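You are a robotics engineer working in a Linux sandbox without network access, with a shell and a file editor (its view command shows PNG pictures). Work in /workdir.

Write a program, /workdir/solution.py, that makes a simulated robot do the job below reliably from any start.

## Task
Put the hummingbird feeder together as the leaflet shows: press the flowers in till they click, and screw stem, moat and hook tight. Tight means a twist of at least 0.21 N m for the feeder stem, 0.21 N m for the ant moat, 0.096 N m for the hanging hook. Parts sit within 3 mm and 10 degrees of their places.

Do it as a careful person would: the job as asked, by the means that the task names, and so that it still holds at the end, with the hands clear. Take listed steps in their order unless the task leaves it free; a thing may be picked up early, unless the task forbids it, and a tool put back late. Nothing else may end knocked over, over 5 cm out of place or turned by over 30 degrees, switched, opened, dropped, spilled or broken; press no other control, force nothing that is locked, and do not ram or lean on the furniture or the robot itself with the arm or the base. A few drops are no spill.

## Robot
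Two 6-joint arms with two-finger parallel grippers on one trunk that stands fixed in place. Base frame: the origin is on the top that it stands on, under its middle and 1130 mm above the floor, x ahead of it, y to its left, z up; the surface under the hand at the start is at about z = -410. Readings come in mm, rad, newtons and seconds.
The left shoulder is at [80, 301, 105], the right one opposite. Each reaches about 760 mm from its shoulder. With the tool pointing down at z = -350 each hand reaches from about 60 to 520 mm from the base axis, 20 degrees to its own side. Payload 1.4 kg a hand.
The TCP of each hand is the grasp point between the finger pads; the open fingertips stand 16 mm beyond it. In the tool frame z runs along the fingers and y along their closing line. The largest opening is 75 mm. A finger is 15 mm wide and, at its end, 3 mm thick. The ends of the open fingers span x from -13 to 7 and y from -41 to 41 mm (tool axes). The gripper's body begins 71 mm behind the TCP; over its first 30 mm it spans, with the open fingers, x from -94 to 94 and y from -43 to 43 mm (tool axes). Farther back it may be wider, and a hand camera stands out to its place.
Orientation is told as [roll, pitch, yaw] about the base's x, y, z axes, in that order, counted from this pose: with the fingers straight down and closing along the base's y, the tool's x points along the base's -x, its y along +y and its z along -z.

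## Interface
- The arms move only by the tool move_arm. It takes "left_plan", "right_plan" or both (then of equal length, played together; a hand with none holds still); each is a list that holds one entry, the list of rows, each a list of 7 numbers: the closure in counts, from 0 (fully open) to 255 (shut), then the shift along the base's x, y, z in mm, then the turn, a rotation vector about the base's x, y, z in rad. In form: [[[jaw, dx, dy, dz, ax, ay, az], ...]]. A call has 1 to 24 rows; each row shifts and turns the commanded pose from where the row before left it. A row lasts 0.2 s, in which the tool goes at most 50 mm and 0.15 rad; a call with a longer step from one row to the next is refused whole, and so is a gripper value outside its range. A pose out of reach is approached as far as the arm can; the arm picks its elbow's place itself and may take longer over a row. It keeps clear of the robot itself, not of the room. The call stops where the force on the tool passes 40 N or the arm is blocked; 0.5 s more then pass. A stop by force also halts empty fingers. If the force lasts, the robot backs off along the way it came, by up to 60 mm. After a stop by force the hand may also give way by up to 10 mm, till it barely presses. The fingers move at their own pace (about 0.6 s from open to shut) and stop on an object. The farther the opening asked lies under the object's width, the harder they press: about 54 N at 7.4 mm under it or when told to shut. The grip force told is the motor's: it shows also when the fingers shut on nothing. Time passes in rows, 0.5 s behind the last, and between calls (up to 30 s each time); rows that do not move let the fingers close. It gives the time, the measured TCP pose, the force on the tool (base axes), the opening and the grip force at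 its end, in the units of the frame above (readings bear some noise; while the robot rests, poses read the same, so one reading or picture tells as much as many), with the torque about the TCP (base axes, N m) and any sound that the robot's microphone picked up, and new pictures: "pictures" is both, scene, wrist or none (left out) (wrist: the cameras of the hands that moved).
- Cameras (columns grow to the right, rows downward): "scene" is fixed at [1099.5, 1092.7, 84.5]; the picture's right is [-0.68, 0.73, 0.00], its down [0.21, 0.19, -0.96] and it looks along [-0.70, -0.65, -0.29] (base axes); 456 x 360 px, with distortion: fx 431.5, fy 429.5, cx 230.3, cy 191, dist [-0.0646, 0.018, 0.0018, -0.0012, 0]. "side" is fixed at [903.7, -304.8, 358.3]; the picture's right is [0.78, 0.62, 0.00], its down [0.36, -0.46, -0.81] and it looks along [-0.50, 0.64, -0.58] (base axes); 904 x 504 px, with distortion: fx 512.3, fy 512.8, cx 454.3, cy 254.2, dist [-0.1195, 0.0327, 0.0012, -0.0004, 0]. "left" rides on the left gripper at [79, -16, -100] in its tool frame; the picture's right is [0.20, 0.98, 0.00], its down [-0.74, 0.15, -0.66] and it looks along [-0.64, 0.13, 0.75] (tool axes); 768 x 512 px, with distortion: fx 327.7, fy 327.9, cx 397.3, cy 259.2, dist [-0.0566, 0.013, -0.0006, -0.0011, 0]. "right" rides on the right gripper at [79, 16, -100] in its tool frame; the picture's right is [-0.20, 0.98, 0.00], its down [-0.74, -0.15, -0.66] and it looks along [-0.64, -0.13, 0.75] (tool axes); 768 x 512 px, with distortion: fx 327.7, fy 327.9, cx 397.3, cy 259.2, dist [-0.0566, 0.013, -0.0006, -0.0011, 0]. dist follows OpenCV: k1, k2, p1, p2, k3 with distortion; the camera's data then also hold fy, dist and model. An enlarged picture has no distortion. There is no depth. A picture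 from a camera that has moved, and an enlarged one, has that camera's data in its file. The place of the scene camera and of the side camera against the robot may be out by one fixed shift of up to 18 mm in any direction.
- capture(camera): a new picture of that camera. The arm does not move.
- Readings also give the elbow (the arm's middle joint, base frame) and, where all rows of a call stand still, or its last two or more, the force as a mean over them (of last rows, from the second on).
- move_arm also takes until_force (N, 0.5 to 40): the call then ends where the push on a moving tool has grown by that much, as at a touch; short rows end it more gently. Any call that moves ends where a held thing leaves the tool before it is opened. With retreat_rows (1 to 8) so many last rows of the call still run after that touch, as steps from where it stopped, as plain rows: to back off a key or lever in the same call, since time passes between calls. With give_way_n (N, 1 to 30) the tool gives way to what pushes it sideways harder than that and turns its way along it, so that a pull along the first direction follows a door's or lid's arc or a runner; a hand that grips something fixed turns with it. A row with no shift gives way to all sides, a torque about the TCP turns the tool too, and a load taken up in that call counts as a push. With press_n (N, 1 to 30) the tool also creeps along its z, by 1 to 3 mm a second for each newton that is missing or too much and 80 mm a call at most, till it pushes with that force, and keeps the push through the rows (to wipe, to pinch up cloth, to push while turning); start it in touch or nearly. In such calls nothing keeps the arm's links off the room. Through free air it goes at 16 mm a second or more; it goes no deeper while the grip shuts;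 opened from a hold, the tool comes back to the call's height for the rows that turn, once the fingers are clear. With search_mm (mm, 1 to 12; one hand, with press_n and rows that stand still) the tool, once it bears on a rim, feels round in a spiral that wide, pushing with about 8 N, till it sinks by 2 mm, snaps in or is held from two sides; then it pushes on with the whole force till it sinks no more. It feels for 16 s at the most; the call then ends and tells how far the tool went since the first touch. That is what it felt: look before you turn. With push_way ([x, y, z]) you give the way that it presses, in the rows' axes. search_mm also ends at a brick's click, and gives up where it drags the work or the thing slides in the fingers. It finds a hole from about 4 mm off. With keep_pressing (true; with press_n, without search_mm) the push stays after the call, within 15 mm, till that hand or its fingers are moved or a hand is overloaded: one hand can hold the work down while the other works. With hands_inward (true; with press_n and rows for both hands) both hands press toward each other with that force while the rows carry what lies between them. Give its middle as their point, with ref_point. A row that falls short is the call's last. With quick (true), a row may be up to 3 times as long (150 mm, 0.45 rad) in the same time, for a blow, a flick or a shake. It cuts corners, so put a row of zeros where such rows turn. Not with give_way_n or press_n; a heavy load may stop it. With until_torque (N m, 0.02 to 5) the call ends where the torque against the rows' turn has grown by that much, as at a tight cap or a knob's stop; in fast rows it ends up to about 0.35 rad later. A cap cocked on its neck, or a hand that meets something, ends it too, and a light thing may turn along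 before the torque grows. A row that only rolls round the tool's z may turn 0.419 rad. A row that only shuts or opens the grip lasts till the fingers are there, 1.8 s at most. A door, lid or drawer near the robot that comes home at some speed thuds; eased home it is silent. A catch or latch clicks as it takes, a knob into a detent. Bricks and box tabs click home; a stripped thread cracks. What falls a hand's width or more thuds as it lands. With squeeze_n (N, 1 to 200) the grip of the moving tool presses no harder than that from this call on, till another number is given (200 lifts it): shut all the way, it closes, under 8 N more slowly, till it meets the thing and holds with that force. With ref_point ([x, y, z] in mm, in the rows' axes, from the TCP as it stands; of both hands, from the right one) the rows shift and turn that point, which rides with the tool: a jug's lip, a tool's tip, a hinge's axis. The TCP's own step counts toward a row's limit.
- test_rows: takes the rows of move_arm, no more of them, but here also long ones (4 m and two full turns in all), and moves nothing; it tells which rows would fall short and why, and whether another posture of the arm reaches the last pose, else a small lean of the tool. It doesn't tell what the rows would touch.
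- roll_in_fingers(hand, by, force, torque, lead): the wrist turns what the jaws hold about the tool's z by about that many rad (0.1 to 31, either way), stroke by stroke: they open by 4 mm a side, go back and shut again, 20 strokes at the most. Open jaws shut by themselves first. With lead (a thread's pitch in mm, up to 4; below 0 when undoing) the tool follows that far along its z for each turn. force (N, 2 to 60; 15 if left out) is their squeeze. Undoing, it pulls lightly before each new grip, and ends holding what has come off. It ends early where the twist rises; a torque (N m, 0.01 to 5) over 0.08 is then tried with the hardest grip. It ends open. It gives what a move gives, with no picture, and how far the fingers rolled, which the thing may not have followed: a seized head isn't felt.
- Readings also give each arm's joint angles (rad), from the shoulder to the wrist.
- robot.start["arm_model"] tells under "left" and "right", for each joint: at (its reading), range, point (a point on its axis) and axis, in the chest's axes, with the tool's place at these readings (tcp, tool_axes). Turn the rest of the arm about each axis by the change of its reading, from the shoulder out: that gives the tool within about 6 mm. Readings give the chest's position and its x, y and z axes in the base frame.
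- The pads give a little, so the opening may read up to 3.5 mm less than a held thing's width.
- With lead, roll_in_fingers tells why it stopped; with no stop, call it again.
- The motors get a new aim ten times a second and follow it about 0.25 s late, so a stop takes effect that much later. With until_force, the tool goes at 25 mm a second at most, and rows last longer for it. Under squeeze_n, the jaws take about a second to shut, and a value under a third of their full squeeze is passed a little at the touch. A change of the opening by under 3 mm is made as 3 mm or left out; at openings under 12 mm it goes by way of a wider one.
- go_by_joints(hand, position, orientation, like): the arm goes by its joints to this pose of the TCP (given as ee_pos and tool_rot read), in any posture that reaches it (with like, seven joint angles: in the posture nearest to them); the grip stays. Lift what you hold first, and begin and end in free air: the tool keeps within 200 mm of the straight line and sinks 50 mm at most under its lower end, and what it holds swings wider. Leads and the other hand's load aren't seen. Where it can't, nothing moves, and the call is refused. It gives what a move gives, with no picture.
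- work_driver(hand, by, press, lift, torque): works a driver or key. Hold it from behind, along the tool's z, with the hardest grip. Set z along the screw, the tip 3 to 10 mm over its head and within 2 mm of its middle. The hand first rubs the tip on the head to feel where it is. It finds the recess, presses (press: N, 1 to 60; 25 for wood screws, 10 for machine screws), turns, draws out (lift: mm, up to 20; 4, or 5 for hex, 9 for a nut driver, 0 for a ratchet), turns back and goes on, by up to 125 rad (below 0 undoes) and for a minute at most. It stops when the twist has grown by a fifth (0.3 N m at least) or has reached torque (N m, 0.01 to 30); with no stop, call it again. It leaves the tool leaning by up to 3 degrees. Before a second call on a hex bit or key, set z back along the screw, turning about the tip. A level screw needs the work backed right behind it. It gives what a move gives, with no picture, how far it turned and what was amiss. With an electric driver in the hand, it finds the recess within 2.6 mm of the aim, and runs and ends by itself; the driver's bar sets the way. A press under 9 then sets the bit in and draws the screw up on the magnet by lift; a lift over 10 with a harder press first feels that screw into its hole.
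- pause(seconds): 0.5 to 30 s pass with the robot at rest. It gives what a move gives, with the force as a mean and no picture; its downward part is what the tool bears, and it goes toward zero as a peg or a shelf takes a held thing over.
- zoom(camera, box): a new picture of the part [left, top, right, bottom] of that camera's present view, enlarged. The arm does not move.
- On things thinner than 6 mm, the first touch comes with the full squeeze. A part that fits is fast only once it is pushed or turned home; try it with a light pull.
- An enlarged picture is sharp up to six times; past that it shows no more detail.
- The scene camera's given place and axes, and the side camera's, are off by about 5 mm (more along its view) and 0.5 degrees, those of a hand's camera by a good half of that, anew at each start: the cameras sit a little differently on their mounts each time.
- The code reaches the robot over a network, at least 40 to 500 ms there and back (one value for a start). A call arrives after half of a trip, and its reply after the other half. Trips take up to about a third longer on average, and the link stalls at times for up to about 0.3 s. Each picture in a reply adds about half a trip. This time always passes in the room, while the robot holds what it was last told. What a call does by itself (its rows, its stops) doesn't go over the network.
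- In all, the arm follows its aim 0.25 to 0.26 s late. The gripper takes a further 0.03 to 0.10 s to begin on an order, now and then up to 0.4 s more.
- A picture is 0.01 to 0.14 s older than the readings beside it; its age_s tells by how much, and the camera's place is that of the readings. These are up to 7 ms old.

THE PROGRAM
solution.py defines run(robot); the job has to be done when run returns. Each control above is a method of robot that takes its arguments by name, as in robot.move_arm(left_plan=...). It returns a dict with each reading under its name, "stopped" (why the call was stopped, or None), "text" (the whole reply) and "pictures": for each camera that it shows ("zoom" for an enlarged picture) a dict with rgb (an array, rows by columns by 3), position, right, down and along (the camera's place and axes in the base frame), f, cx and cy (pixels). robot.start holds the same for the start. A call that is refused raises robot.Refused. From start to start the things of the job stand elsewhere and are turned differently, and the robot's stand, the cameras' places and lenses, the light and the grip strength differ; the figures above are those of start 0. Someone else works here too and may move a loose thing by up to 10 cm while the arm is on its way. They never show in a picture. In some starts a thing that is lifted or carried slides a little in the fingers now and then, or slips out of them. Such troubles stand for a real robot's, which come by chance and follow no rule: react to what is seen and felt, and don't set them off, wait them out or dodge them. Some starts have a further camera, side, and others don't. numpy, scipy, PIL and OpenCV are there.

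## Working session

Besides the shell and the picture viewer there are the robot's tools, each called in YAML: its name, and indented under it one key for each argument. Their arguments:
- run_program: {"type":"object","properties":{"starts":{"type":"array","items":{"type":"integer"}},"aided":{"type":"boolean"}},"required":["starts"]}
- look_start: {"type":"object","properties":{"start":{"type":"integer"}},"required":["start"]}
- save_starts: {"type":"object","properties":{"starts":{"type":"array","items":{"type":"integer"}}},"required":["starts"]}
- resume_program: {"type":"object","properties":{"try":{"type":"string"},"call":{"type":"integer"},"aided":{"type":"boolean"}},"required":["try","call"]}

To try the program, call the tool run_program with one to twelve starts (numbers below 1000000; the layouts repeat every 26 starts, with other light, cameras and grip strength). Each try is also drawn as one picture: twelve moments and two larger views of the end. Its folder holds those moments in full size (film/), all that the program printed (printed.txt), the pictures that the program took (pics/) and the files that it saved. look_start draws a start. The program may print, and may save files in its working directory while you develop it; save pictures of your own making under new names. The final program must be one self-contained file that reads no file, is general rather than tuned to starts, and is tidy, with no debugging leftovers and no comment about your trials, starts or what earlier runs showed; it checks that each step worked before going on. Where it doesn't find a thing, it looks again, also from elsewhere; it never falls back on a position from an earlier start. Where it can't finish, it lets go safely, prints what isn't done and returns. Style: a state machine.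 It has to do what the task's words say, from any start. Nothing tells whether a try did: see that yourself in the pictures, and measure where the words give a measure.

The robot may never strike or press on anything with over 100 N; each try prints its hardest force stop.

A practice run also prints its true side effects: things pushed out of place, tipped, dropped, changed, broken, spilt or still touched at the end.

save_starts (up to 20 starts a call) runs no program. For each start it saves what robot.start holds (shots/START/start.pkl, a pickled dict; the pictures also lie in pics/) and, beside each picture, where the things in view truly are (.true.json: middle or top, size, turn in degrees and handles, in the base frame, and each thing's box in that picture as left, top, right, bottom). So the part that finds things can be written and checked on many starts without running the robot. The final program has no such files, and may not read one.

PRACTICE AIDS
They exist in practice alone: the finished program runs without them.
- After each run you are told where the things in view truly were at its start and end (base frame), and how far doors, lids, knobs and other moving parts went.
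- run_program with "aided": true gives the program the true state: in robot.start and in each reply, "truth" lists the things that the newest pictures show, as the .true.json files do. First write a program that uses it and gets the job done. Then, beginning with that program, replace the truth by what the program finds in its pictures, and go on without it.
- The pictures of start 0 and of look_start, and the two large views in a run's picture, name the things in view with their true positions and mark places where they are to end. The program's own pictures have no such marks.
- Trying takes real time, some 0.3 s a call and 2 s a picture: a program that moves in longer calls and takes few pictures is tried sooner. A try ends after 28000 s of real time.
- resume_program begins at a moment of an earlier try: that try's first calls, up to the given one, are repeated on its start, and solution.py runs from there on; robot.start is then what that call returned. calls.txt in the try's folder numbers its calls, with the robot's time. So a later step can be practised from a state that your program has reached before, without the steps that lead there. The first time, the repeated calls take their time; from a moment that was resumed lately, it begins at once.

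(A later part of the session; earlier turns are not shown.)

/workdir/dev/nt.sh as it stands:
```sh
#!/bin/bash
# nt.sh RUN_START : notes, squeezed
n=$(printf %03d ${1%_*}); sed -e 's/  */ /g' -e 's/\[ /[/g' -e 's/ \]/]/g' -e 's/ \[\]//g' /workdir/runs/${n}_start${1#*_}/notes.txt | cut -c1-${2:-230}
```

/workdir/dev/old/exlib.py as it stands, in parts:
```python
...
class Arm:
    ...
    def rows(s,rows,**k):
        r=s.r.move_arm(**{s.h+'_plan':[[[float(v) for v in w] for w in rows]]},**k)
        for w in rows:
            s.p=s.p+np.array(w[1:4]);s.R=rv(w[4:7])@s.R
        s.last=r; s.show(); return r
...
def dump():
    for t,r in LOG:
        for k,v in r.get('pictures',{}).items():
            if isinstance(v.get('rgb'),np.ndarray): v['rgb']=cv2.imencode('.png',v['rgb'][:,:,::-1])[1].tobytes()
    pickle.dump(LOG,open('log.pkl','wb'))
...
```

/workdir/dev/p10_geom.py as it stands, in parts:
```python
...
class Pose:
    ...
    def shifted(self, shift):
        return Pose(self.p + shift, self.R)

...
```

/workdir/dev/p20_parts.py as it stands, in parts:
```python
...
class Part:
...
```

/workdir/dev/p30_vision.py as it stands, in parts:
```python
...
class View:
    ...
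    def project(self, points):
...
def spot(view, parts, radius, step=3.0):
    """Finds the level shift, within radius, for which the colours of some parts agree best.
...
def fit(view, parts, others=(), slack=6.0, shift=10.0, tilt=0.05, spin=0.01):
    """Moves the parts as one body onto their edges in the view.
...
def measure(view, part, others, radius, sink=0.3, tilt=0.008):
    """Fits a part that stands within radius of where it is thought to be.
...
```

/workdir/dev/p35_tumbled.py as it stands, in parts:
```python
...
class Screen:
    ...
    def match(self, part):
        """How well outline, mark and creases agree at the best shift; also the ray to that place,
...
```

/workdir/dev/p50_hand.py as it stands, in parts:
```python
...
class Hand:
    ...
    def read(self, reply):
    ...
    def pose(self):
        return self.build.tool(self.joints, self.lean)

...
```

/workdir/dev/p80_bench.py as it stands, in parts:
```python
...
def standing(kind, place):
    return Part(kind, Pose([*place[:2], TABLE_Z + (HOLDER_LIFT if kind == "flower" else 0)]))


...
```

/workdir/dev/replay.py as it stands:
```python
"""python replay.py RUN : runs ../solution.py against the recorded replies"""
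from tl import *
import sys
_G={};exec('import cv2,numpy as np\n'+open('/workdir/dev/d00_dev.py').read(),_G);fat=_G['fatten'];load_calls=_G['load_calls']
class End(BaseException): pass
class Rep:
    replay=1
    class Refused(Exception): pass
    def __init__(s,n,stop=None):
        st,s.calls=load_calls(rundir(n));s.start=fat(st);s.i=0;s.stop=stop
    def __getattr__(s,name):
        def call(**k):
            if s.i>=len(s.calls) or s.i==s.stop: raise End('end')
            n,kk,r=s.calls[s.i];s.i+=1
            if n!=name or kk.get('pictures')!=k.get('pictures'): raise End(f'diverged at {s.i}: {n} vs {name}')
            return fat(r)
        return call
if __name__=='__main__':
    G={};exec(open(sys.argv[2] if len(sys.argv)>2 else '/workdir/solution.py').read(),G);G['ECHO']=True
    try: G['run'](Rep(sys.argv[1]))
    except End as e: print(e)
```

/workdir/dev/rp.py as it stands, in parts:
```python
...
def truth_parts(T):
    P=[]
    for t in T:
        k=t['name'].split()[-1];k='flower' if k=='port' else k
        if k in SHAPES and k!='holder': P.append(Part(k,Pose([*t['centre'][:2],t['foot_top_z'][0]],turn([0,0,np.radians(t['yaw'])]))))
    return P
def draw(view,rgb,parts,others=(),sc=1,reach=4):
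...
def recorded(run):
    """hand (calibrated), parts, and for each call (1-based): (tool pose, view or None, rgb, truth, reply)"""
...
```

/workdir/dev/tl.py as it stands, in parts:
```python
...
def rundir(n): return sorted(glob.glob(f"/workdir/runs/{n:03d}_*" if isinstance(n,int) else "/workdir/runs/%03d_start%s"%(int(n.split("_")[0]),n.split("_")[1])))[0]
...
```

```bash
cd /workdir/dev; ./nt.sh 26_144 220 | awk -F'[][]' '($2>=112 && $2<=130) || ($2>=815 && $2<=875)' | head -90; echo;  ./nt.sh 26_130 220 | awk -F'[][]' '($2>=605 && $2<=665)' | head -70
```

```text
[113] down [0.86 -0.47 -0.13] [-0. -1. 1. 3. -2. -0.] [-0.9 1. -1. -1. -1. -0.9]
[114] look 80 [0.85 -0.19 -0.06] -26.24 yaw 0.00 tilt -0.00 T(293 535 z0 y94 t0)
[115] down [-0.74 -0.89 -0.35] [1. 0. -1. 5. -1. 1.] [-0.9 1. -1. -1. -1. -0.9]
[116] look 25 [-0.83 -0.09 0.27] -26.36 yaw 0.00 tilt -0.00 T(293 535 z0 y94 t0)
[116] == GRASP cover
[117] down [-1.61 -0.93 0.15] [1. 0. 0. 3. -1. 1.] [-0.9 1. -1. -0.4 -1. -0.9]
[118] down [0.83 1.43 -0.74] [1. -1. 4. 0. -1. 1.] [-0.9 1. -1. -0.4 -1. -0.9]
[119] down [0.66 -0.88 -0.15] [-0. 2. -2. 4. -2. 0.] [-0.9 1. -1. -0.4 -1. -0.9]
[120] at grasp [1.14 0.57 0.11] T(293 535 z0 y94 t0)
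[121] closed 26.50 T(292 536 z0 y94 t0)
[122] ! ['stopped in row 6 (left hand): the held thing left the tool; the commanded pose is now the measured one']
[122] SETBACK the arm was stopped on its way
[122] == RECOVER cover
[123] LOST T(291 538 z0 y90 t0) [295.23 529.75 72.87]
[126] == CHOOSE cover
[126] == SEEK cover
[815] down [-2.21 -0.72 -0.69] [0. 0. 0. 0. 0. 0.] [-1. 1. -1. -1. -1. -1.]
[817] look 80 [6.36 -2.81 -0.04] 132.62 yaw -68.12 tilt 10.00 T(533 392 z0 y124 t0)
[818] down [1.59 -0.16 0.32] [1. 2. -4. 6. 1. 2.] [-1. 1. -1. 1. -1. -1.]
[820] look 25 [-0.15 -0.22 -0.25] 128.21 yaw -57.87 tilt 15.00 T(533 392 z0 y124 t0)
[820] == GRASP hook
[821] down [1.65 -0.54 0.17] [0. 3. -7. 7. -1. 2.] [-1. 1. -1. 1. -1. -1.]
[822] down [-1.8 -0.27 0.15] [1. 6. -12. 9. -3. 1.] [-1. 1. -1. 1. -1. -1.]
[823] down [-1.22 -0.13 0.86] [1. 4. -10. 11. -0. 2.] [-1. 1. -1. 1. -1. -1.]
[824] down [0.09 0.43 -0.53] [2. -5. 9. 0. 2. 3.] [-1. 1. -1. 1. -1. -1.]
[825] at grasp [0.67 -0.12 -0.32] T(533 392 z0 y124 t0)
[826] closed 3.10 T(532 392 z0 y133 t1)
[828] held 3 0.76 [-0.43 -0.84 -0.01] [-0.19 0.15] T(534 393 z40 y133 t1) [535.5 384.32 37.12]
[828] held 12 0.92 [2.1 -3.61 -4.98] [-3.27 3.23] T(534 393 z40 y133 t1) [538.03 381.55 32.15]
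[828] == CARRY hook
[830] down [2.77 2.16 0.79] [1. -3. 6. 2. 2. 2.] [-1. 1. -1. -1. -1. -1.]
[831] held 3 0.79 [0.08 0.28 0.] [-0.31 -0.1] T(333 343 z201 y-172 t4) [342.17 340.08 199.19]
[831] held 12 0.77 [0.08 0.08 -0.04] [-2.08 0.71] T(333 343 z201 y-172 t4) [342.16 339.89 199.15]
[831] feeder 0 False 12 0.78 390 [0.3 0.41 0.01] 1.30 T(341 349 z0 y59 t0)
[831] == INSERT hook
[832] down [0.9 0.84 0.28] [-2. -4. 4. 0. -2. 0.] [-1. 1. -1. -1. -1. -1.]
[833] held 3 0.81 [-0.08 0.02 0.] [-0.31 -0.09] T(336 345 z189 y-172 t5) [344.64 341.47 186.73]
[833] feeder 0 False 12 0.77 354 [-0.22 -0.02 0.01] 0.10 T(341 349 z0 y59 t0)
[834] feeder 0 True 12 0.54 96 [-0.67 0.07 -0.] 0.00 T(341 349 z0 y59 t0)
[835] down [1.1 -0.29 0.32] [-4. -4. 3. -0. -4. -1.] [-1. 1. -1. -1. -1. -1.]
[836] down [0.13 -0.69 0.6] [-5. -5. 2. 0. -7. -2.] [-1. 1. -1. -1. -1. -1.]
[837] down [-0.77 -0.75 -0.05] [-4. -6. 3. -2. -7. -3.] [-1. 1. -1. -1. -1. -1.]
[838] down [0.74 0.39 0.36] [-3. -6. 2. 2. -7. -3.] [-1. 1. -1. -1. -1. -1.]
[839] lower (0, 0) 175.50 [0.98 -0.13 175.62] T(337 345 z178 y-172 t5) 
[840] lower (0, 0) 172.75 [1.17 0.01 175.43] T(338 346 z178 y-172 t5) 
[840] == RELEASE hook
[842] ! ['heard: thud']
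[843] == SCREW hook
[844] down [-2.48 -0.96 -0.98] [-4. -6. -1. 6. -9. -4.] [-1. 1. -1. -1. -1. -1.]
[845] feeder 0 False 13 0.79 552 [0.72 -1. 0.] -0.03 T(341 349 z0 y59 t0)
[846] feeder 0 True 13 0.60 222 [-0.17 0.17 0.02] -0.00 T(341 349 z0 y59 t0)
[847] down [-1.05 -0.35 -1.42] [-3. -6. 2. 4. -8. -4.] [-1. 1. -1. -1. -1. -1.]
[848] down [-0.74 0.02 -0.35] [-2. -5. 5. -1. -7. -3.] [-1. 1. -1. -1. -1. -1.]
[849] regrip 0.00 [-2.6 -0.69 0.46] T(268 235 z-22 y31 t100)
[849] SETBACK the fingers missed the hook
[849] == RECOVER hook
[854] feeder 0 False 13 0.75 462 [-0.12 -0.69 0.01] -0.42 T(341 349 z0 y59 t0)
[854] check 0.00 [0. 0. 0.] [0. 0.] 0.12 T(268 235 z-22 y31 t100) T(341 349 z0 y59 t0)
[856] feeder 0 False 13 0.80 456 [0.24 0.15 0.01] -0.00 T(341 349 z0 y59 t0)
[856] check 0.63 [1.8 1.72 -0.] [-0.09 -0.19] 0.10 T(268 235 z-22 y31 t100) T(341 349 z0 y59 t0)
[856] == SCREW hook
[857] down [-1.07 0.11 -0.11] [-2. -3. 4. 1. -7. -4.] [-1. 1. -1. -1. -1. -1.]
[858] feeder 0 False 13 0.80 582 [-0.38 0.3 0.] 0.05 T(341 349 z0 y59 t0)
[859] feeder 0 True 13 0.59 222 [-0.18 0.28 0.02] -0.00 T(341 349 z0 y59 t0)
[860] down [-0.18 0.14 0.56] [-2. -4. 5. 0. -6. -2.] [-1. 1. -1. -1. -1. -1.]
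[861] regrip 0.00 [-3.07 0.06 1.33] T(268 235 z-22 y31 t100)
[861] SETBACK the fingers missed the hook
[861] == RECOVER hook
[866] feeder 0 False 13 0.74 471 [-0.26 -0.95 0.01] -0.23 T(341 349 z0 y59 t0)
[866] check 0.55 [1.31 2.37 0.] [-1.03 1.19] 0.12 T(268 235 z-22 y31 t100) T(341 349 z0 y59 t0)
[866] == SCREW hook
[867] down [-0.79 -0.15 0.12] [-2. -5. 5. 0. -5. -1.] [-1. 1. -1. -1. -1. -1.]
[868] feeder 0 False 13 0.82 615 [0.85 0.52 0.] 0.06 T(341 349 z0 y59 t0)
[869] feeder 0 True 13 0.58 213 [-0.2 0.3 0.02] -0.00 T(341 349 z0 y59 t0)
[870] down [0.37 0.22 -0.09] [-2. -3. 3. 5. -6. -2.] [-1. 1. -1. -1. -1. -1.]
[871] regrip 0.00 [-0.55 0.12 0.49] T(268 235 z-22 y31 t100)
[871] SETBACK the fingers missed the hook
[871] == RECOVER hook

[607] down [-1.09 1.38 1.06] [0. 0. 0. 0. 0. 0.] [-1. 1. -1. -1. -1. -1.]
[608] look 80 [-0.57 -0.04 0.68] -0.00 yaw 0.00 tilt 25.00 T(368 720 z0 y60 t0)
[609] down [-0.64 0.75 0.68] [-1. -0. -2. 4. 1. -0.] [-1. 1. -1. 1. -1. -1.]
[610] look 25 [0.67 0.44 -0.25] -0.00 yaw 0.00 tilt 25.00 T(368 720 z0 y60 t0)
[610] == GRASP shade
[611] down [0.77 0.86 0.19] [-1. -1. -3. 6. 3. -0.] [-1. 1. -1. 1. -1. -1.]
[612] at grasp [-0.64 -0.59 0.06] T(368 720 z0 y60 t0)
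[613] closed 24.60 T(368 720 z0 y60 t0)
[615] held 3 0.85 [0.3 0.32 -0.02] [-0.92 0.63] T(368 718 z39 y60 t1) [369.15 715.25 37.7]
[615] == CARRY shade
[617] down [-0.41 1.56 2.83] [-1. 1. -10. 12. 3. -1.] [-1. 1. -1. -1. -1. -1.]
[618] held 3 0.92 [-0.03 -0.01 -0.02] [-0.09 -0.02] T(281 370 z168 y24 t1) [281.35 369.56 168.11]
[618] feeder 0 False 10 0.76 189 [-1.67 -0.94 -0.] 0.12 T(280 373 z0 y84 t0)
[618] == INSERT shade
[619] down [-0.84 -0.17 1.81] [-2. -5. -6. 11. 4. -3.] [-1. 1. -1. -1. -1. -1.]
[620] held 3 0.89 [-0. 0.03 -0.02] [-0. -0.03] T(283 372 z134 y24 t1) [280.24 370.42 134.14]
[620] feeder 0 False 10 0.98 120 [-2.87 -0.92 -0.] 0.02 T(280 373 z0 y84 t0)
[621] down [-3.33 -0.83 1.18] [-0. -7. -1. 7. 6. -3.] [-1. 1. -1. -1. -1. -1.]
[622] down [-4.15 -1.57 -0.8] [-1. -9. 3. 8. 6. -3.] [-1. 1. -1. -1. -1. -1.]
[623] down [-2.42 -0.38 -0.97] [-2. -8. 6. 10. 4. -3.] [-1. 1. -1. -1. -1. -1.]
[624] down [-6.12 -1.67 -1.95] [-2. -4. 7. 7. 4. -3.] [-1. 1. -1. -1. -1. -1.]
[624] SETBACK the hand does not come to its place
[624] == RECOVER shade
[626] == CARRY shade
[627] down [8.21 2.38 2.02] [-3. -1. 9. 12. 4. -3.] [-1. 1. -1. -1. -1. -1.]
[628] held 3 0.90 [0.03 -0.02 -0.01] [-0.04 0.03] T(268 368 z168 y25 t1) [267.54 366.9 168.83]
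[628] feeder 0 False 10 0.97 102 [2.07 0.85 0.] 0.23 T(280 373 z0 y84 t0)
[628] == INSERT shade
[629] down [2.73 0.78 1.92] [-3. -6. 4. 12. 2. -6.] [-1. 1. -1. -1. -1. -1.]
[630] held 3 0.87 [-0.05 0. -0.02] [0.04 -0.01] T(278 371 z134 y25 t1) [275.52 369.32 133.99]
[630] feeder 0 False 10 1.00 132 [-2.73 -0.83 0.] -0.24 T(280 373 z0 y84 t0)
[631] down [-6.19 -2.28 -1.72] [-2. -9. 5. 9. 4. -5.] [-1. 1. -1. -1. -1. -1.]
[632] down [-4.15 -1.51 -0.97] [-1. -6. 7. 12. 5. -2.] [-1. 1. -1. -1. -1. -1.]
[633] down [-3.74 -1.43 -0.58] [-2. -2. 10. 9. 5. 1.] [-1. 1. -1. -1. -1. -1.]
[634] down [-4.65 -0.92 -1.24] [-1. 1. 12. 6. 5. 0.] [-1. 1. -1. -1. -1. -1.]
[634] SETBACK the hand does not come to its place
[634] == RECOVER shade
[636] == CARRY shade
[637] down [13.17 4.04 3.18] [-1. 4. 12. 5. 7. 0.] [-1. 1. -1. -1. -1. -1.]
[638] held 3 0.88 [0.03 -0. -0.02] [-0.06 -0.07] T(263 366 z168 y25 t1) [261.52 365.13 167.62]
[638] feeder 0 False 10 0.92 72 [1.47 0.72 -0.] -0.08 T(280 373 z0 y84 t0)
[638] feeder 0 False 11 0.91 219 [2.31 1.93 -2.64] 0.62 T(280 373 z0 y84 t0)
[638] == INSERT shade
[639] down [-1.72 -1.07 0.17] [-1. -12. -7. 12. 3. -5.] [-1. 1. -1. -1. -1. -1.]
[640] held 3 0.88 [0.07 0.03 -0.01] [0. -0.06] T(282 374 z136 y25 t1) [280.11 372.55 135.82]
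[640] feeder 0 False 10 0.98 120 [-1.74 -2.18 0.] -0.74 T(280 373 z0 y84 t0)
[641] down [-4.57 -1.35 -1.14] [-0. -11. -3. 8. 3. -4.] [-1. 1. -1. -1. -1. -1.]
[642] down [-2.52 -1.15 -0.04] [0. -9. -2. 11. 5. -3.] [-1. 1. -1. -1. -1. -1.]
[643] down [-4.3 -0.98 -0.79] [-0. -8. 1. 12. 4. -2.] [-1. 1. -1. -1. -1. -1.]
[644] down [-2.3 -0.54 0.07] [0. -8. 3. 12. 5. -2.] [-1. 1. -1. -1. -1. -1.]
[645] lower (0, 0) 124.50 [3.26 1.02 125.79] T(283 372 z126 y25 t2) 
[646] lower (0, 0) 120.58 [1.99 0.85 121.51] T(281 372 z122 y25 t1) 
[647] lower (0, 0) 116.67 [1.09 0.54 116.62] T(281 372 z117 y25 t1) 
[648] lower (0, 0) 112.75 [1.99 0.65 114.53] T(281 372 z115 y25 t1) 
[649] lower (0, 0) 108.83 [1.43 1.1 110.31] T(281 372 z110 y25 t1) 
[650] lower (0, 0) 104.92 [0.95 1.09 106.09] T(281 372 z106 y25 t1) 
[651] lower (0, 0) 101.00 [1.08 0.98 105.] T(281 372 z105 y25 t1) 
[651] == RELEASE shade
[654] == CHECK shade
[655] feeder 0 False 11 0.84 384 [0.07 -0.75 -0.] -2.96 T(281 373 z0 y84 t0)
[655] check 0.97 [1.01 0.5 -0.01] [1.59 0.89] 0.56 T(281 372 z105 y25 t0) T(281 373 z0 y84 t0)
[655] == CHOOSE None
[655] == APPROACH moat
[659] down [3.99 1.2 -1.53] [-0. -7. 5. 12. 5. -3.] [-0.9 1. -1. -1. -1. -0.9]
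[660] look 80 [0.3 3.66 -0.24] 0.00 yaw 0.00 tilt 20.00 T(458 17 z0 y87 t0)
[661] down [2.31 -0.43 -0.04] [-1. -4. 2. 7. 4. -6.] [-0.9 1. -1. 1. -1. -0.9]
[662] look 25 [0.4 -0.44 0.58] 0.00 yaw 0.00 tilt 20.00 T(458 17 z0 y87 t0)
[662] == GRASP moat
[663] down [0.66 0.17 -0.73] [-3. -2. -3. 8. 4. -5.] [-0.9 1. -1. 1. -1. -0.9]
[664] at grasp [0.43 0.34 -0.98] T(458 17 z0 y87 t0)
```

```bash
cd /workdir/dev; cat tl.py | head -40; cat > t5.py <<'E'
from rp import *
import sys
H,P,C,get=recorded('26_17')
ims=[]
for i in (80,100,120):
    v,rgb,tool=get(i);g=Part('guard',P['guard'].pose)
    others=[p for k,p in P.items() if k not in('guard','ring')]
    print(i,g.pose.p,spot(v,[g],8),spot(v,[g],115))
    for start in (spot(v,[g],8)[0],0):
        t=Part('guard',g.pose.shifted(start))
        for slack in (5,1.5):
            r=fit(v,[t],others,slack,np.array([8,8,0.3]),0.008);print('  ',slack,round(r.share,2),round(r.length),t.pose.p)
    ims.append(draw(v,rgb,[t],others))
    print(v.colour[tuple(v.project(t.pose([30,30,3])).astype(int)[::-1])],v.colour[tuple(v.project(t.pose([50,50,0])).astype(int)[::-1])])
cv2.imwrite('/workdir/pics/s1.png',np.hstack(ims[:2])[:,:,::-1])
E
python t5.py 2>&1 | tail -30
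```

```text
import pickle,cv2,numpy as np,glob
def rundir(n): return sorted(glob.glob(f"/workdir/runs/{n:03d}_*" if isinstance(n,int) else "/workdir/runs/%03d_start%s"%(int(n.split("_")[0]),n.split("_")[1])))[0]
def load(n):
    L=pickle.load(open(rundir(n)+'/log.pkl','rb'))
    for t,r in L:
        for v in r.get('pictures',{}).values():
            if isinstance(v['rgb'],bytes): v['rgb']=cv2.imdecode(np.frombuffer(v['rgb'],np.uint8),1)[:,:,::-1].copy()
    return L
def pic(r): return list(r['pictures'].values())[0]
def sheet(ims,name,cols=3,w=None,labels=None):
    w=w or ims[0].shape[1];h=int(round(w*ims[0].shape[0]/ims[0].shape[1]))
    out=[]
    for i,im in enumerate(ims):
        s=min(w/im.shape[1],h/im.shape[0]);im=cv2.resize(np.ascontiguousarray(im[:,:,::-1]),None,fx=s,fy=s,interpolation=cv2.INTER_AREA if s<1 else cv2.INTER_CUBIC)[:h,:w]
        o=np.zeros((h,w,3),np.uint8);o[:im.shape[0],:im.shape[1]]=im
        if labels: cv2.putText(o,str(labels[i]),(4,16),0,0.5,(0,0,0),3);cv2.putText(o,str(labels[i]),(4,16),0,0.5,(0,255,255),1)
        out.append(o)
    while len(out)%cols: out.append(out[0]*0)
    cv2.imwrite('/workdir/pics/'+name+'.png',np.vstack([np.hstack(out[i:i+cols]) for i in range(0,len(out),cols)]))
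[0] survey [1, 2, 3, 4, 3, 5, 4, 2, 5, 5, 6, 5, 7, 4, 2] 12 2.71
[0] survey [1, 2, 4, 4, 4, 6, 3, 3, 5, 5, 6, 5, 7, 5, 2] 12 1.33
80 [ 513.58  136.57 -410.  ] (array([0., 0., 0.]), np.float64(0.78)) (array([0., 0., 0.]), np.float64(0.78))
   5 0.3 96 [ 510.58  137.03 -409.95]
   1.5 0.31 99 [ 510.52  136.9  -409.89]
   5 0.3 96 [ 510.58  137.03 -409.95]
   1.5 0.31 99 [ 510.52  136.9  -409.89]
[1.41 1.49 1.69] [1.19 1.19 1.19]
100 [ 513.58  136.57 -410.  ] (array([0., 0., 0.]), np.float64(0.7600000000000001)) (array([0., 0., 0.]), np.float64(0.7600000000000001))
   5 0.33 120 [ 511.08  136.82 -409.95]
   1.5 0.36 132 [ 511.05  136.87 -409.9 ]
   5 0.33 120 [ 511.08  136.82 -409.95]
   1.5 0.36 132 [ 511.05  136.87 -409.9 ]
[1.42 1.5  1.71] [1.22 1.21 1.22]
120 [ 513.58  136.57 -410.  ] (array([3., 0., 0.]), np.float64(0.8)) (array([3., 0., 0.]), np.float64(0.8))
   5 0.47 162 [ 515.1   136.42 -409.97]
   1.5 0.47 162 [ 515.07  136.39 -409.93]
   5 0.42 138 [ 513.87  138.27 -409.97]
   1.5 0.47 156 [ 514.57  137.69 -409.95]
[1.4  1.49 1.69] [1.2  1.2  1.21]
```

View /workdir/pics/s1.png

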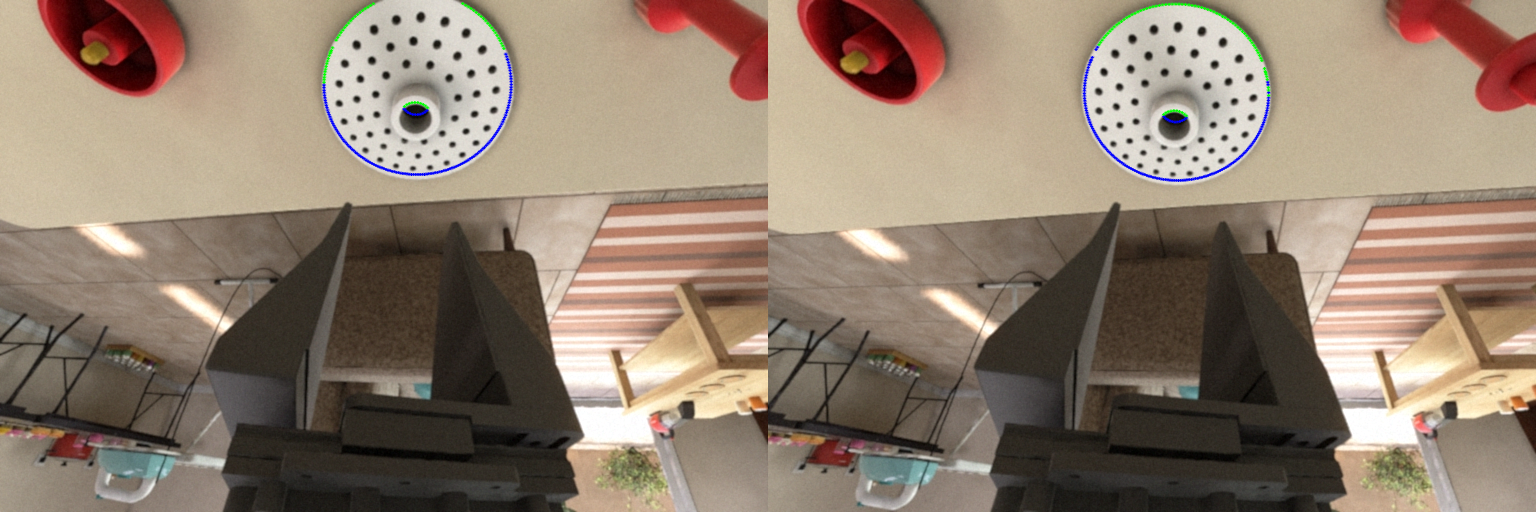

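```bash
cd /workdir/dev; cat > t6.py <<'E'
from rp import *
import sys,re,os
from multiprocessing import Pool
def one(run):
    import io,contextlib
    with contextlib.redirect_stdout(io.StringIO()): H,P,C,get=recorded(run)
    L=open(rundir(run)+'/notes.txt').read().split('\n');rows=[];kind=None;cur=None
    for l in L:
        m=re.match(r'\[(\d+)\] == (\w+) (\w+)',l)
        if m:
            st=m[2];kind=m[3]
            if st=='APPROACH': cur=dict(run=run,kind=kind,z=[],sh=[])
            continue
        m=re.match(r'\[(\d+)\] look (\d+).*T\((-?\d+) (-?\d+) z(-?\d+) y(-?\d+) t(\d+)',l)
        if m and int(m[7])<2:
            i=int(m[1])
            if kind=='hook': i-=1
            v,rgb,tool=get(i);T=truth_parts(C[i][3]);me=min([p for p in T if p.kind==kind],key=lambda p:np.hypot(p.pose.p[0]-int(m[3]),p.pose.p[1]-int(m[4])))
            off=P['dish'].pose.p-[p for p in truth_parts(C[47][3] or C[i][3])+T if p.kind=='dish'][0].pose.p if 0 else 0
            p=standing(kind,me.pose.p);oth=[q for q in T if q is not me and np.linalg.norm(q.pose.p-me.pose.p)>60]
            if kind=='flower':
                s=spot(v,[p],14)[0];p.pose=p.pose.shifted(s);oth=[standing('flower',q.pose.p+s) for q in T if q is not me and q.kind=='flower' and q.pose.p[2]<-400]
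            z0=p.pose.p[2];r=measure(v,p,oth,0 if kind=='flower' else 20,5.0);q=standing(kind,p.pose.p);r0=measure(v,q,oth,8)
            cur['z'].append(p.pose.p[2]-z0 if r.good else np.nan);cur['sh'].append((r.share,r0.share))
        m=re.match(r'\[(\d+)\]\s+lower \(0, 0\) \S+ \[\s*(\S+)\s+(\S+)\s+(\S+?)\s*\] T\((-?\d+) (-?\d+) z(-?\d+) y(-?\d+) t(\d+)',l)
        if m and cur and 'err' not in cur and len(cur['z'])>=2:
            cur['err']=int(m[7])-float(m[4]);rows.append(cur)
    return rows
if __name__=='__main__':
    runs=[d[1:3]+'_'+d.split('start')[1] for d in sorted(os.listdir('../runs')) if d[:3] in('023','026')]
    R=sum(Pool(2).map(one,runs),[]);pickle.dump(R,open('t6.pkl','wb'))
    for k in 'ring guard cover flower stem shade moat hook'.split():
        A=np.array([[r['z'][-2],r['z'][-1],r['err'],*r['sh'][-1]] for r in R if r['kind']==k]);ok=np.isfinite(A).all(1);B=A[ok]
        print(k,len(A),ok.sum(),'mean',B.mean(0),'sd',B.std(0),'corr',np.corrcoef(B[:,:3].T)[2,:2],'resid sd',(B[:,2]-B[:,1]).std().round(2),(B[:,2]-B[:,0]).std().round(2))
        if k in('guard','moat','hook','stem'): print(A[:,:3].T.round(1))
E
time python t6.py 2>&1 | tail -40
```

```text
ring 24 24 mean [0.72 0.77 1.67 0.76 0.73] sd [1.28 1.33 1.07 0.08 0.09] corr [-0.62 -0.53] resid sd 2.11 2.12
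guard 22 21 mean [0.08 0.51 0.92 0.96 0.85] sd [1.53 1.59 0.6  0.01 0.11] corr [0.19 0.19] resid sd 1.58 1.54
[[-1.6  0.2 -3.4  1.7  1.6 -2.3 -0.2  0.8  0.7  1.7  0.4 -1.7  0.2  0.   0.3  1.6  1.6  0.  -2.9  1.8  1.   nan]
 [-1.5  0.6 -3.   2.2  2.  -1.6  0.5  1.5  1.2  1.7  0.9 -1.5  0.8  0.6  1.   1.9  2.1  0.6 -2.9  2.2  1.5 -1.9]
 [-0.   1.5  1.2  1.   2.1  0.7  1.4  0.5 -0.2  0.9  1.8  0.5  1.5  1.4  0.4  1.7  0.6  0.9  0.5  0.5  0.4  1.1]]
cover 22 22 mean [-0.98 -0.74 -0.3   0.96  0.95] sd [0.5  0.51 0.47 0.01 0.01] corr [0.1  0.08] resid sd 0.66 0.65
flower 121 120 mean [-2.11 -0.82 -0.84  0.84  0.83] sd [1.76 1.58 0.83 0.06 0.06] corr [0.41 0.43] resid sd 1.43 1.61
stem 17 17 mean [-1.96  0.73  0.78  0.9   0.9 ] sd [2.03 1.12 1.22 0.02 0.02] corr [0.12 0.78] resid sd 0.79 2.23
[[-4.8 -3.7 -0.7 -0.4 -2.5 -3.5 -0.3 -2.4 -4.   2.3 -4.7 -3.3 -3.4 -2.5 -0.1  1.1 -0.4]
 [-2.5  1.6  0.9  1.5  0.9  0.9  0.7  0.2  1.8  1.9 -0.   1.1  1.1  0.6  1.5  1.7 -1.3]
 [-2.2  1.6  1.6  2.2  2.4  0.   0.9  1.3  1.3  1.2  1.1  0.8  1.1  0.4  1.5  0.1 -2. ]]
shade 16 16 mean [-0.44 -0.94 -0.52  0.93  0.93] sd [0.69 0.65 0.67 0.05 0.05] corr [ 0.1  -0.02] resid sd 0.95 0.92
moat 17 17 mean [-2.52  0.53  1.94  0.83  0.82] sd [3.4  1.79 1.15 0.09 0.1 ] corr [ 0.02 -0.25] resid sd 2.36 3.56
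[[ -1.4  -0.1  -4.6   1.6  -1.5   0.2  -2.1   0.4  -4.   -4.7  -0.7  -2.6  -0.4  -9.2 -11.8  -0.4  -1.5]
 [ -2.    1.4  -3.7   3.3   0.6   1.6   0.7  -2.4   0.1  -0.4   2.2   1.    0.7   1.6   1.3   2.9   0.2]
 [  4.2   1.8   2.3   3.1   2.1   2.1   3.    1.5   2.3   1.8   1.4   1.6   0.6   3.7   0.2  -0.4   1.8]]
hook 13 12 mean [-0.22 -0.69  0.33  0.96  0.95] sd [2.52 2.44 1.01 0.05 0.04] corr [-0.56 -0.7 ] resid sd 3.22 3.19
[[ 3.2 -3.7 -0.  -0.6  1.2 -2.7  0.8  nan -0.6  1.3  1.  -5.6  3. ]
 [ 1.7 -5.4 -0.3  0.   0.4 -1.2  0.9  1.4 -0.8  0.1 -0.3 -5.9  2.5]
 [ 0.2  2.  -0.  -1.6 -0.4  0.1  0.8  2.3  0.   0.4 -0.2  2.4  0.4]]
real	4m30.418s
user	8m25.685s
sys	0m7.835s
```

```bash
cd /workdir/dev; cat > t7.py <<'E'
import re,os,numpy as np
for k in ('stem','moat','hook'):
  print(k)
  for d in sorted(os.listdir('../runs')):
    if d[:3] not in('023','026'): continue
    kind=None;rows=[];out=[]
    for l in open('../runs/'+d+'/notes.txt'):
        m=re.match(r'\[(\d+)\] == (\w+) (\w+)',l)
        if m: kind=m[3]
        m=re.match(r'\[(\d+)\]\s+lower \((.*?)\) (\S+) \[\s*(\S+)\s+(\S+)\s+(\S+?)\s*\] T\((-?\d+) (-?\d+) z(-?\d+) y(-?\d+) t(\d+)',l)
        if m and kind==k: rows.append('%.1f/%s'%(float(m[6]),m[9]))
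        elif rows: out.append(' '.join(rows));rows=[]
    if out: print('  ',d,' | '.join(out))
E
python t7.py
```

```text
stem
   023_start12 59.2/57 57.6/55
   023_start13 60.4/62 54.9/56 53.9/55
   023_start14 58.4/60 55.0/56 54.8/56
   023_start15 59.8/62 55.3/57 53.7/55
   023_start16 59.6/62 57.8/61
   023_start18 60.0/60 55.0/55 54.7/55
   023_start19 60.1/61 54.7/55 54.4/55
   023_start20 58.7/60 55.0/56 53.4/55
   023_start21 59.7/61 56.0/57 54.0/56
   023_start22 59.8/61 56.0/57 54.4/55
   023_start24 59.9/61 55.4/56 54.4/55
   026_start130 60.2/61 55.8/56 54.6/55
   026_start131 59.9/61 55.8/57 53.8/55
   026_start144 59.6/60 55.4/56 55.0/55
   026_start15 59.5/61 54.3/56 53.3/55
   026_start151 59.9/60 55.6/56 54.5/55
   026_start153 60.0/58 57.6/56
moat
   023_start12 146.8/151 145.2/149
   023_start13 147.2/149 143.0/145 140.0/142
   023_start14 146.7/149 146.6/149 | 146.9/148 141.8/143 141.1/142
   023_start16 146.9/150 143.8/147 139.9/143
   023_start18 146.9/149 146.7/149 | 146.4/148 143.0/145 140.5/142
   023_start19 146.9/149 142.6/145 139.9/142
   023_start20 147.0/150 142.5/145 139.7/143
   023_start21 146.5/148 142.8/144 141.2/142
   023_start22 146.7/149 142.5/145 140.4/143
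   023_start24 147.2/149 142.4/144 141.1/143
   026_start130 146.6/148 142.2/144 140.3/142
   026_start131 146.4/148 141.9/144 140.5/143
   026_start144 146.4/147 141.6/142 141.3/142
   026_start15 146.3/150 145.2/149 | 146.8/147 142.2/143 141.8/143
   026_start151 146.4/146 142.6/143 142.5/143
   026_start153 147.2/149 142.5/145 140.0/142
hook
   023_start13 176.8/177 174.3/174 173.9/174
   023_start14 176.0/178 173.3/176 172.9/175
   023_start16 175.0/175 173.6/174 173.1/174
   023_start18 175.6/174 175.5/174
   023_start19 176.4/176 174.0/174 173.8/174
   023_start20 175.9/176 174.1/174 173.9/174
   023_start21 176.2/177 173.7/174 173.2/174
   023_start22 175.7/178 172.9/175 172.6/174
   023_start24 175.0/175 173.9/174 173.4/174
   026_start130 175.6/176 174.2/174 174.0/174
   026_start131 175.2/175 174.6/174 174.2/174
   026_start144 175.6/178 175.4/178
   026_start151 175.6/176 173.8/174 173.5/174
```

```bash
cd /workdir/dev; cat > t8.py <<'E'
import re,os,numpy as np,collections
S=collections.defaultdict(list)
for d in sorted(os.listdir('../runs')):
    if d[:3] not in('022','023','024','026'): continue
    kind=None;prev=None
    for l in open('../runs/'+d+'/notes.txt'):
        m=re.match(r'\[(\d+)\] == (\w+) (\w+)',l)
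        if m: kind=m[3];st=m[2]
        m=re.match(r'\[(\d+)\]\s+held (\d+) (\S+) \[(.*?)\] \[(.*?)\] T\((-?\d+) (-?\d+) z(-?\d+) y(-?\d+) t(\d+)\) \[(.*?)\]',l)
        if m:
            r=(float(m[3]),np.array(m[4].split(),float),np.array(m[5].split(),float),int(m[8])-float(m[11].split()[2]),int(m[10]))
            if m[2]=='3': prev=r;S[kind].append(r[0])
            elif r[0]>prev[0]+0.12 and r[0]>0.5 and prev[4]<30: print(d,m[1],st,kind,'%.2f->%.2f'%(prev[0],r[0]),r[1].round(1),r[2].round(1),'zerr %.1f -> %.1f'%(prev[3],r[3]),'t',r[4])
for k,v in S.items(): print(k,len(v),np.percentile(v,[0,2,10,50]))
E
python t8.py
```

```text
022_start11 89 GRASP guard 0.73->0.96 [-0.3  0.4  1.6] [-0.1  1. ] zerr -1.0 -> -2.6 t 1
022_start2 89 GRASP guard 0.77->0.93 [ 1.1 -0.3  1.6] [-0.2  0.3] zerr -1.0 -> -2.6 t 1
022_start4 88 GRASP guard 0.78->0.99 [-0.9  0.4  1.4] [0.  1.2] zerr -0.6 -> -1.9 t 0
022_start5 98 CARRY guard 0.79->0.96 [-0.6  0.1  0.9] [-0.3  0.6] zerr 2.0 -> 1.1 t 1
022_start7 87 GRASP guard 0.56->0.97 [-0.2  0.5  2.5] [-0.6  1.1] zerr -0.1 -> -2.6 t 0
022_start8 91 GRASP guard 0.70->0.96 [0.4 0.2 1.4] [-0.4  0.5] zerr -2.1 -> -3.5 t 1
022_start9 89 GRASP guard 0.75->0.97 [-1.2  0.6  1.6] [-0.4  1.2] zerr -0.5 -> -2.2 t 0
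023_start12 91 GRASP guard 0.76->0.99 [ 0.7 -0.1 -0.5] [-0.3  2.1] zerr -0.6 -> -0.1 t 0
023_start12 657 GRASP shade 0.70->0.93 [ 1.   1.2 -1.3] [-1.4  1. ] zerr 1.2 -> 2.5 t 1
023_start12 687 GRASP moat 0.65->0.82 [ 3.9 -3.1 -1.6] [-3.1 -0. ] zerr 0.2 -> 1.7 t 1
023_start13 64 CARRY ring 0.78->0.94 [ 0.3  0.1 -2. ] [ 0.7 -0.1] zerr 0.5 -> 2.4 t 1
023_start13 612 CARRY moat 0.58->0.83 [ 0.7  0.6 -3.4] [ 1.  -1.5] zerr -1.1 -> 2.3 t 1
023_start14 89 GRASP guard 0.55->0.93 [-0.  -0.4 -2.5] [-0.8  1.2] zerr -0.4 -> 2.1 t 0
023_start14 794 CARRY hook 0.65->0.86 [ 3.3  0.8 -5.5] [-1.4  6.4] zerr -3.2 -> 2.3 t 0
023_start15 90 GRASP guard 0.67->1.00 [-0.6  0.2  1.8] [-0.2  0.7] zerr -1.3 -> -3.2 t 0
023_start16 94 GRASP guard 0.78->0.97 [-0.3  0.4  1.4] [-0.4  0.7] zerr -2.4 -> -3.8 t 1
023_start16 557 CARRY shade 0.70->0.89 [ 0.3 -0.  -1.2] [-1.   0.2] zerr 0.2 -> 1.4 t 2
023_start17 90 GRASP guard 0.52->0.99 [-0.3  0.2  2.5] [ 0. -0.] zerr -2.6 -> -5.1 t 1
023_start18 100 INSERT guard 0.57->0.88 [ 0.5 -0.2 -1.6] [0.1 0. ] zerr -0.2 -> 1.4 t 1
023_start18 608 INSERT moat 0.55->0.91 [ 0.2 -0.2 -2.2] [0.  0.6] zerr -0.0 -> 2.1 t 1
023_start20 91 GRASP guard 0.68->0.99 [-0.9  0.6  1.8] [-0.3  1.4] zerr -0.8 -> -2.6 t 0
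023_start20 580 CARRY moat 0.70->0.91 [-2.5  0.2  1.8] [0.9 1.4] zerr 4.0 -> 2.2 t 1
023_start21 87 GRASP guard 0.80->0.99 [-0.7  0.7  1.4] [-0.5  1. ] zerr -1.1 -> -2.5 t 0
023_start21 622 CARRY moat 0.42->0.94 [-1.3 -0.4  3.5] [ 0.5 -2.2] zerr 3.5 -> 0.1 t 1
023_start22 541 GRASP moat 0.74->0.92 [-0.3  0.6  1.7] [0.1 0.3] zerr -0.9 -> -2.5 t 1
023_start22 758 GRASP hook 0.51->0.83 [-0.7  2.2 -0.4] [-3.2 -1.5] zerr -0.7 -> -0.3 t 1
023_start24 588 CARRY moat 0.68->0.82 [-2.5  0.6  1.7] [1.7 3.1] zerr 3.4 -> 1.7 t 0
024_start105 162 FINISH None 0.47->0.87 [3.6 1.5 0.6] [  9.6 -15.4] zerr -1.0 -> -1.6 t 19
024_start106 181 FINISH None 0.69->0.87 [-0.7  0.8  1.4] [-1.4 -0.2] zerr -0.6 -> -1.9 t 1
024_start107 235 FINISH None 0.73->0.87 [ 0.5  0.8 -0.9] [-1.2  0.7] zerr 1.1 -> 2.0 t 1
024_start107 260 FINISH None 0.77->0.95 [ 0.  -0.8  1.5] [-0.6  0.2] zerr -0.3 -> -1.8 t 0
024_start108 182 FINISH None 0.64->0.84 [-1.2  0.8  1.9] [-2.1 -0.1] zerr -0.5 -> -2.4 t 1
024_start108 259 FINISH None 0.63->0.98 [-0.4  0.5  2. ] [-0.9  1.6] zerr -1.0 -> -3.0 t 0
024_start108 314 FINISH None 0.73->0.87 [-0.9  1.5  1.7] [-1.1  0.8] zerr -1.3 -> -3.0 t 0
024_start111 176 FINISH None 0.66->0.80 [ 0.5 -0.5  1.3] [-2.1 -0.8] zerr -0.1 -> -1.4 t 1
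024_start111 252 FINISH None 0.59->0.95 [-0.1 -1.1  1.6] [-0.5  0.5] zerr -1.4 -> -3.1 t 0
026_start12 86 GRASP guard 0.76->1.00 [ 0.6 -0.1 -0.5] [-0.5  2. ] zerr -0.2 -> 0.2 t 0
026_start130 89 GRASP guard 0.77->1.00 [-0.5  0.2  1.4] [-0.3  1.1] zerr -0.8 -> -2.1 t 1
026_start130 673 INSERT moat 0.73->0.90 [-2.4 -0.8  2.1] [0.3 1.3] zerr 3.4 -> 1.3 t 2
026_start131 656 CARRY moat 0.73->0.86 [-1.4  0.8  0.9] [1.6 1. ] zerr 2.9 -> 2.0 t 1
026_start133 90 GRASP guard 0.65->0.99 [-0.2  0.2  2.1] [-0.4  1.6] zerr -0.7 -> -2.8 t 0
026_start135 96 CARRY guard 0.77->0.91 [-1.1 -0.4  0.7] [ 0.1 -1. ] zerr 2.3 -> 1.6 t 1
026_start135 331 INSERT flower 0.76->0.93 [-1.6 -0.8 -3.2] [-0.  -0.2] zerr -1.6 -> 1.6 t 2
026_start137 86 GRASP guard 0.64->0.94 [-0.8  0.5  1.7] [-0.4  1.1] zerr -0.9 -> -2.6 t 0
026_start140 93 GRASP guard 0.73->0.98 [-0.8  0.6  1.3] [0.1 1.6] zerr -0.4 -> -1.6 t 0
026_start144 86 GRASP guard 0.63->0.92 [-0.1 -0.2 -1.9] [-0.8  1.2] zerr -0.4 -> 1.5 t 0
026_start144 828 GRASP hook 0.76->0.92 [ 2.1 -3.6 -5. ] [-3.3  3.2] zerr 2.9 -> 7.9 t 1
026_start15 92 GRASP guard 0.65->0.98 [-1.1  0.4  1.8] [-0.2  0.6] zerr -1.8 -> -3.6 t 1
026_start15 748 GRASP moat 0.74->0.93 [-1.8  1.3  2.4] [-1.  -2.5] zerr -0.1 -> -2.4 t 0
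026_start15 964 GRASP hook 0.78->0.91 [-1.2 -1.6 -1.6] [2.3 3.8] zerr -0.5 -> 1.1 t 2
026_start151 89 GRASP guard 0.66->0.87 [-0.9  0.9  1.4] [-0.8  1.1] zerr -1.3 -> -2.7 t 1
026_start151 192 GRASP flower 0.45->0.62 [ 0.6 -0.6 -1.8] [-11.9   4.1] zerr -0.4 -> 1.4 t 16
026_start151 548 GRASP shade 0.65->0.79 [ 0.9  1.  -1.5] [-0.8  0.2] zerr -0.8 -> 0.7 t 1
026_start151 666 GRASP moat 0.73->0.95 [0.8 1.1 2.8] [-0.3  0.5] zerr -0.9 -> -3.6 t 1
026_start153 93 GRASP guard 0.60->0.95 [ 0.7 -0.2 -0.8] [0.1 2. ] zerr -0.9 -> -0.0 t 0
026_start153 256 GRASP flower 0.64->0.85 [ 3.9  5.8 -4.3] [1.5 0.8] zerr -0.1 -> 4.2 t 0
026_start153 373 GRASP flower 0.51->0.71 [ 6.2  2.8 -3.5] [ 3.9 -0.4] zerr 0.2 -> 3.7 t 4
026_start153 816 GRASP hook 0.79->0.93 [ 0.7  4.8 -5.5] [0.4 0.4] zerr 0.4 -> 5.9 t 1
ring 108 [0.6    0.6256 0.71   0.855 ]
guard 118 [0.52   0.5634 0.68   0.91  ]
cover 100 [0.86 0.87 0.89 0.94]
flower 825 [0.45   0.6848 0.77   0.89  ]
stem 56 [0.58  0.745 0.815 0.905]
shade 54 [0.65  0.7   0.771 0.92 ]
moat 58 [0.42   0.5542 0.721  0.82  ]
hook 42 [0.51   0.6248 0.761  0.81  ]
None 84 [0.47   0.6164 0.723  0.89  ]
```

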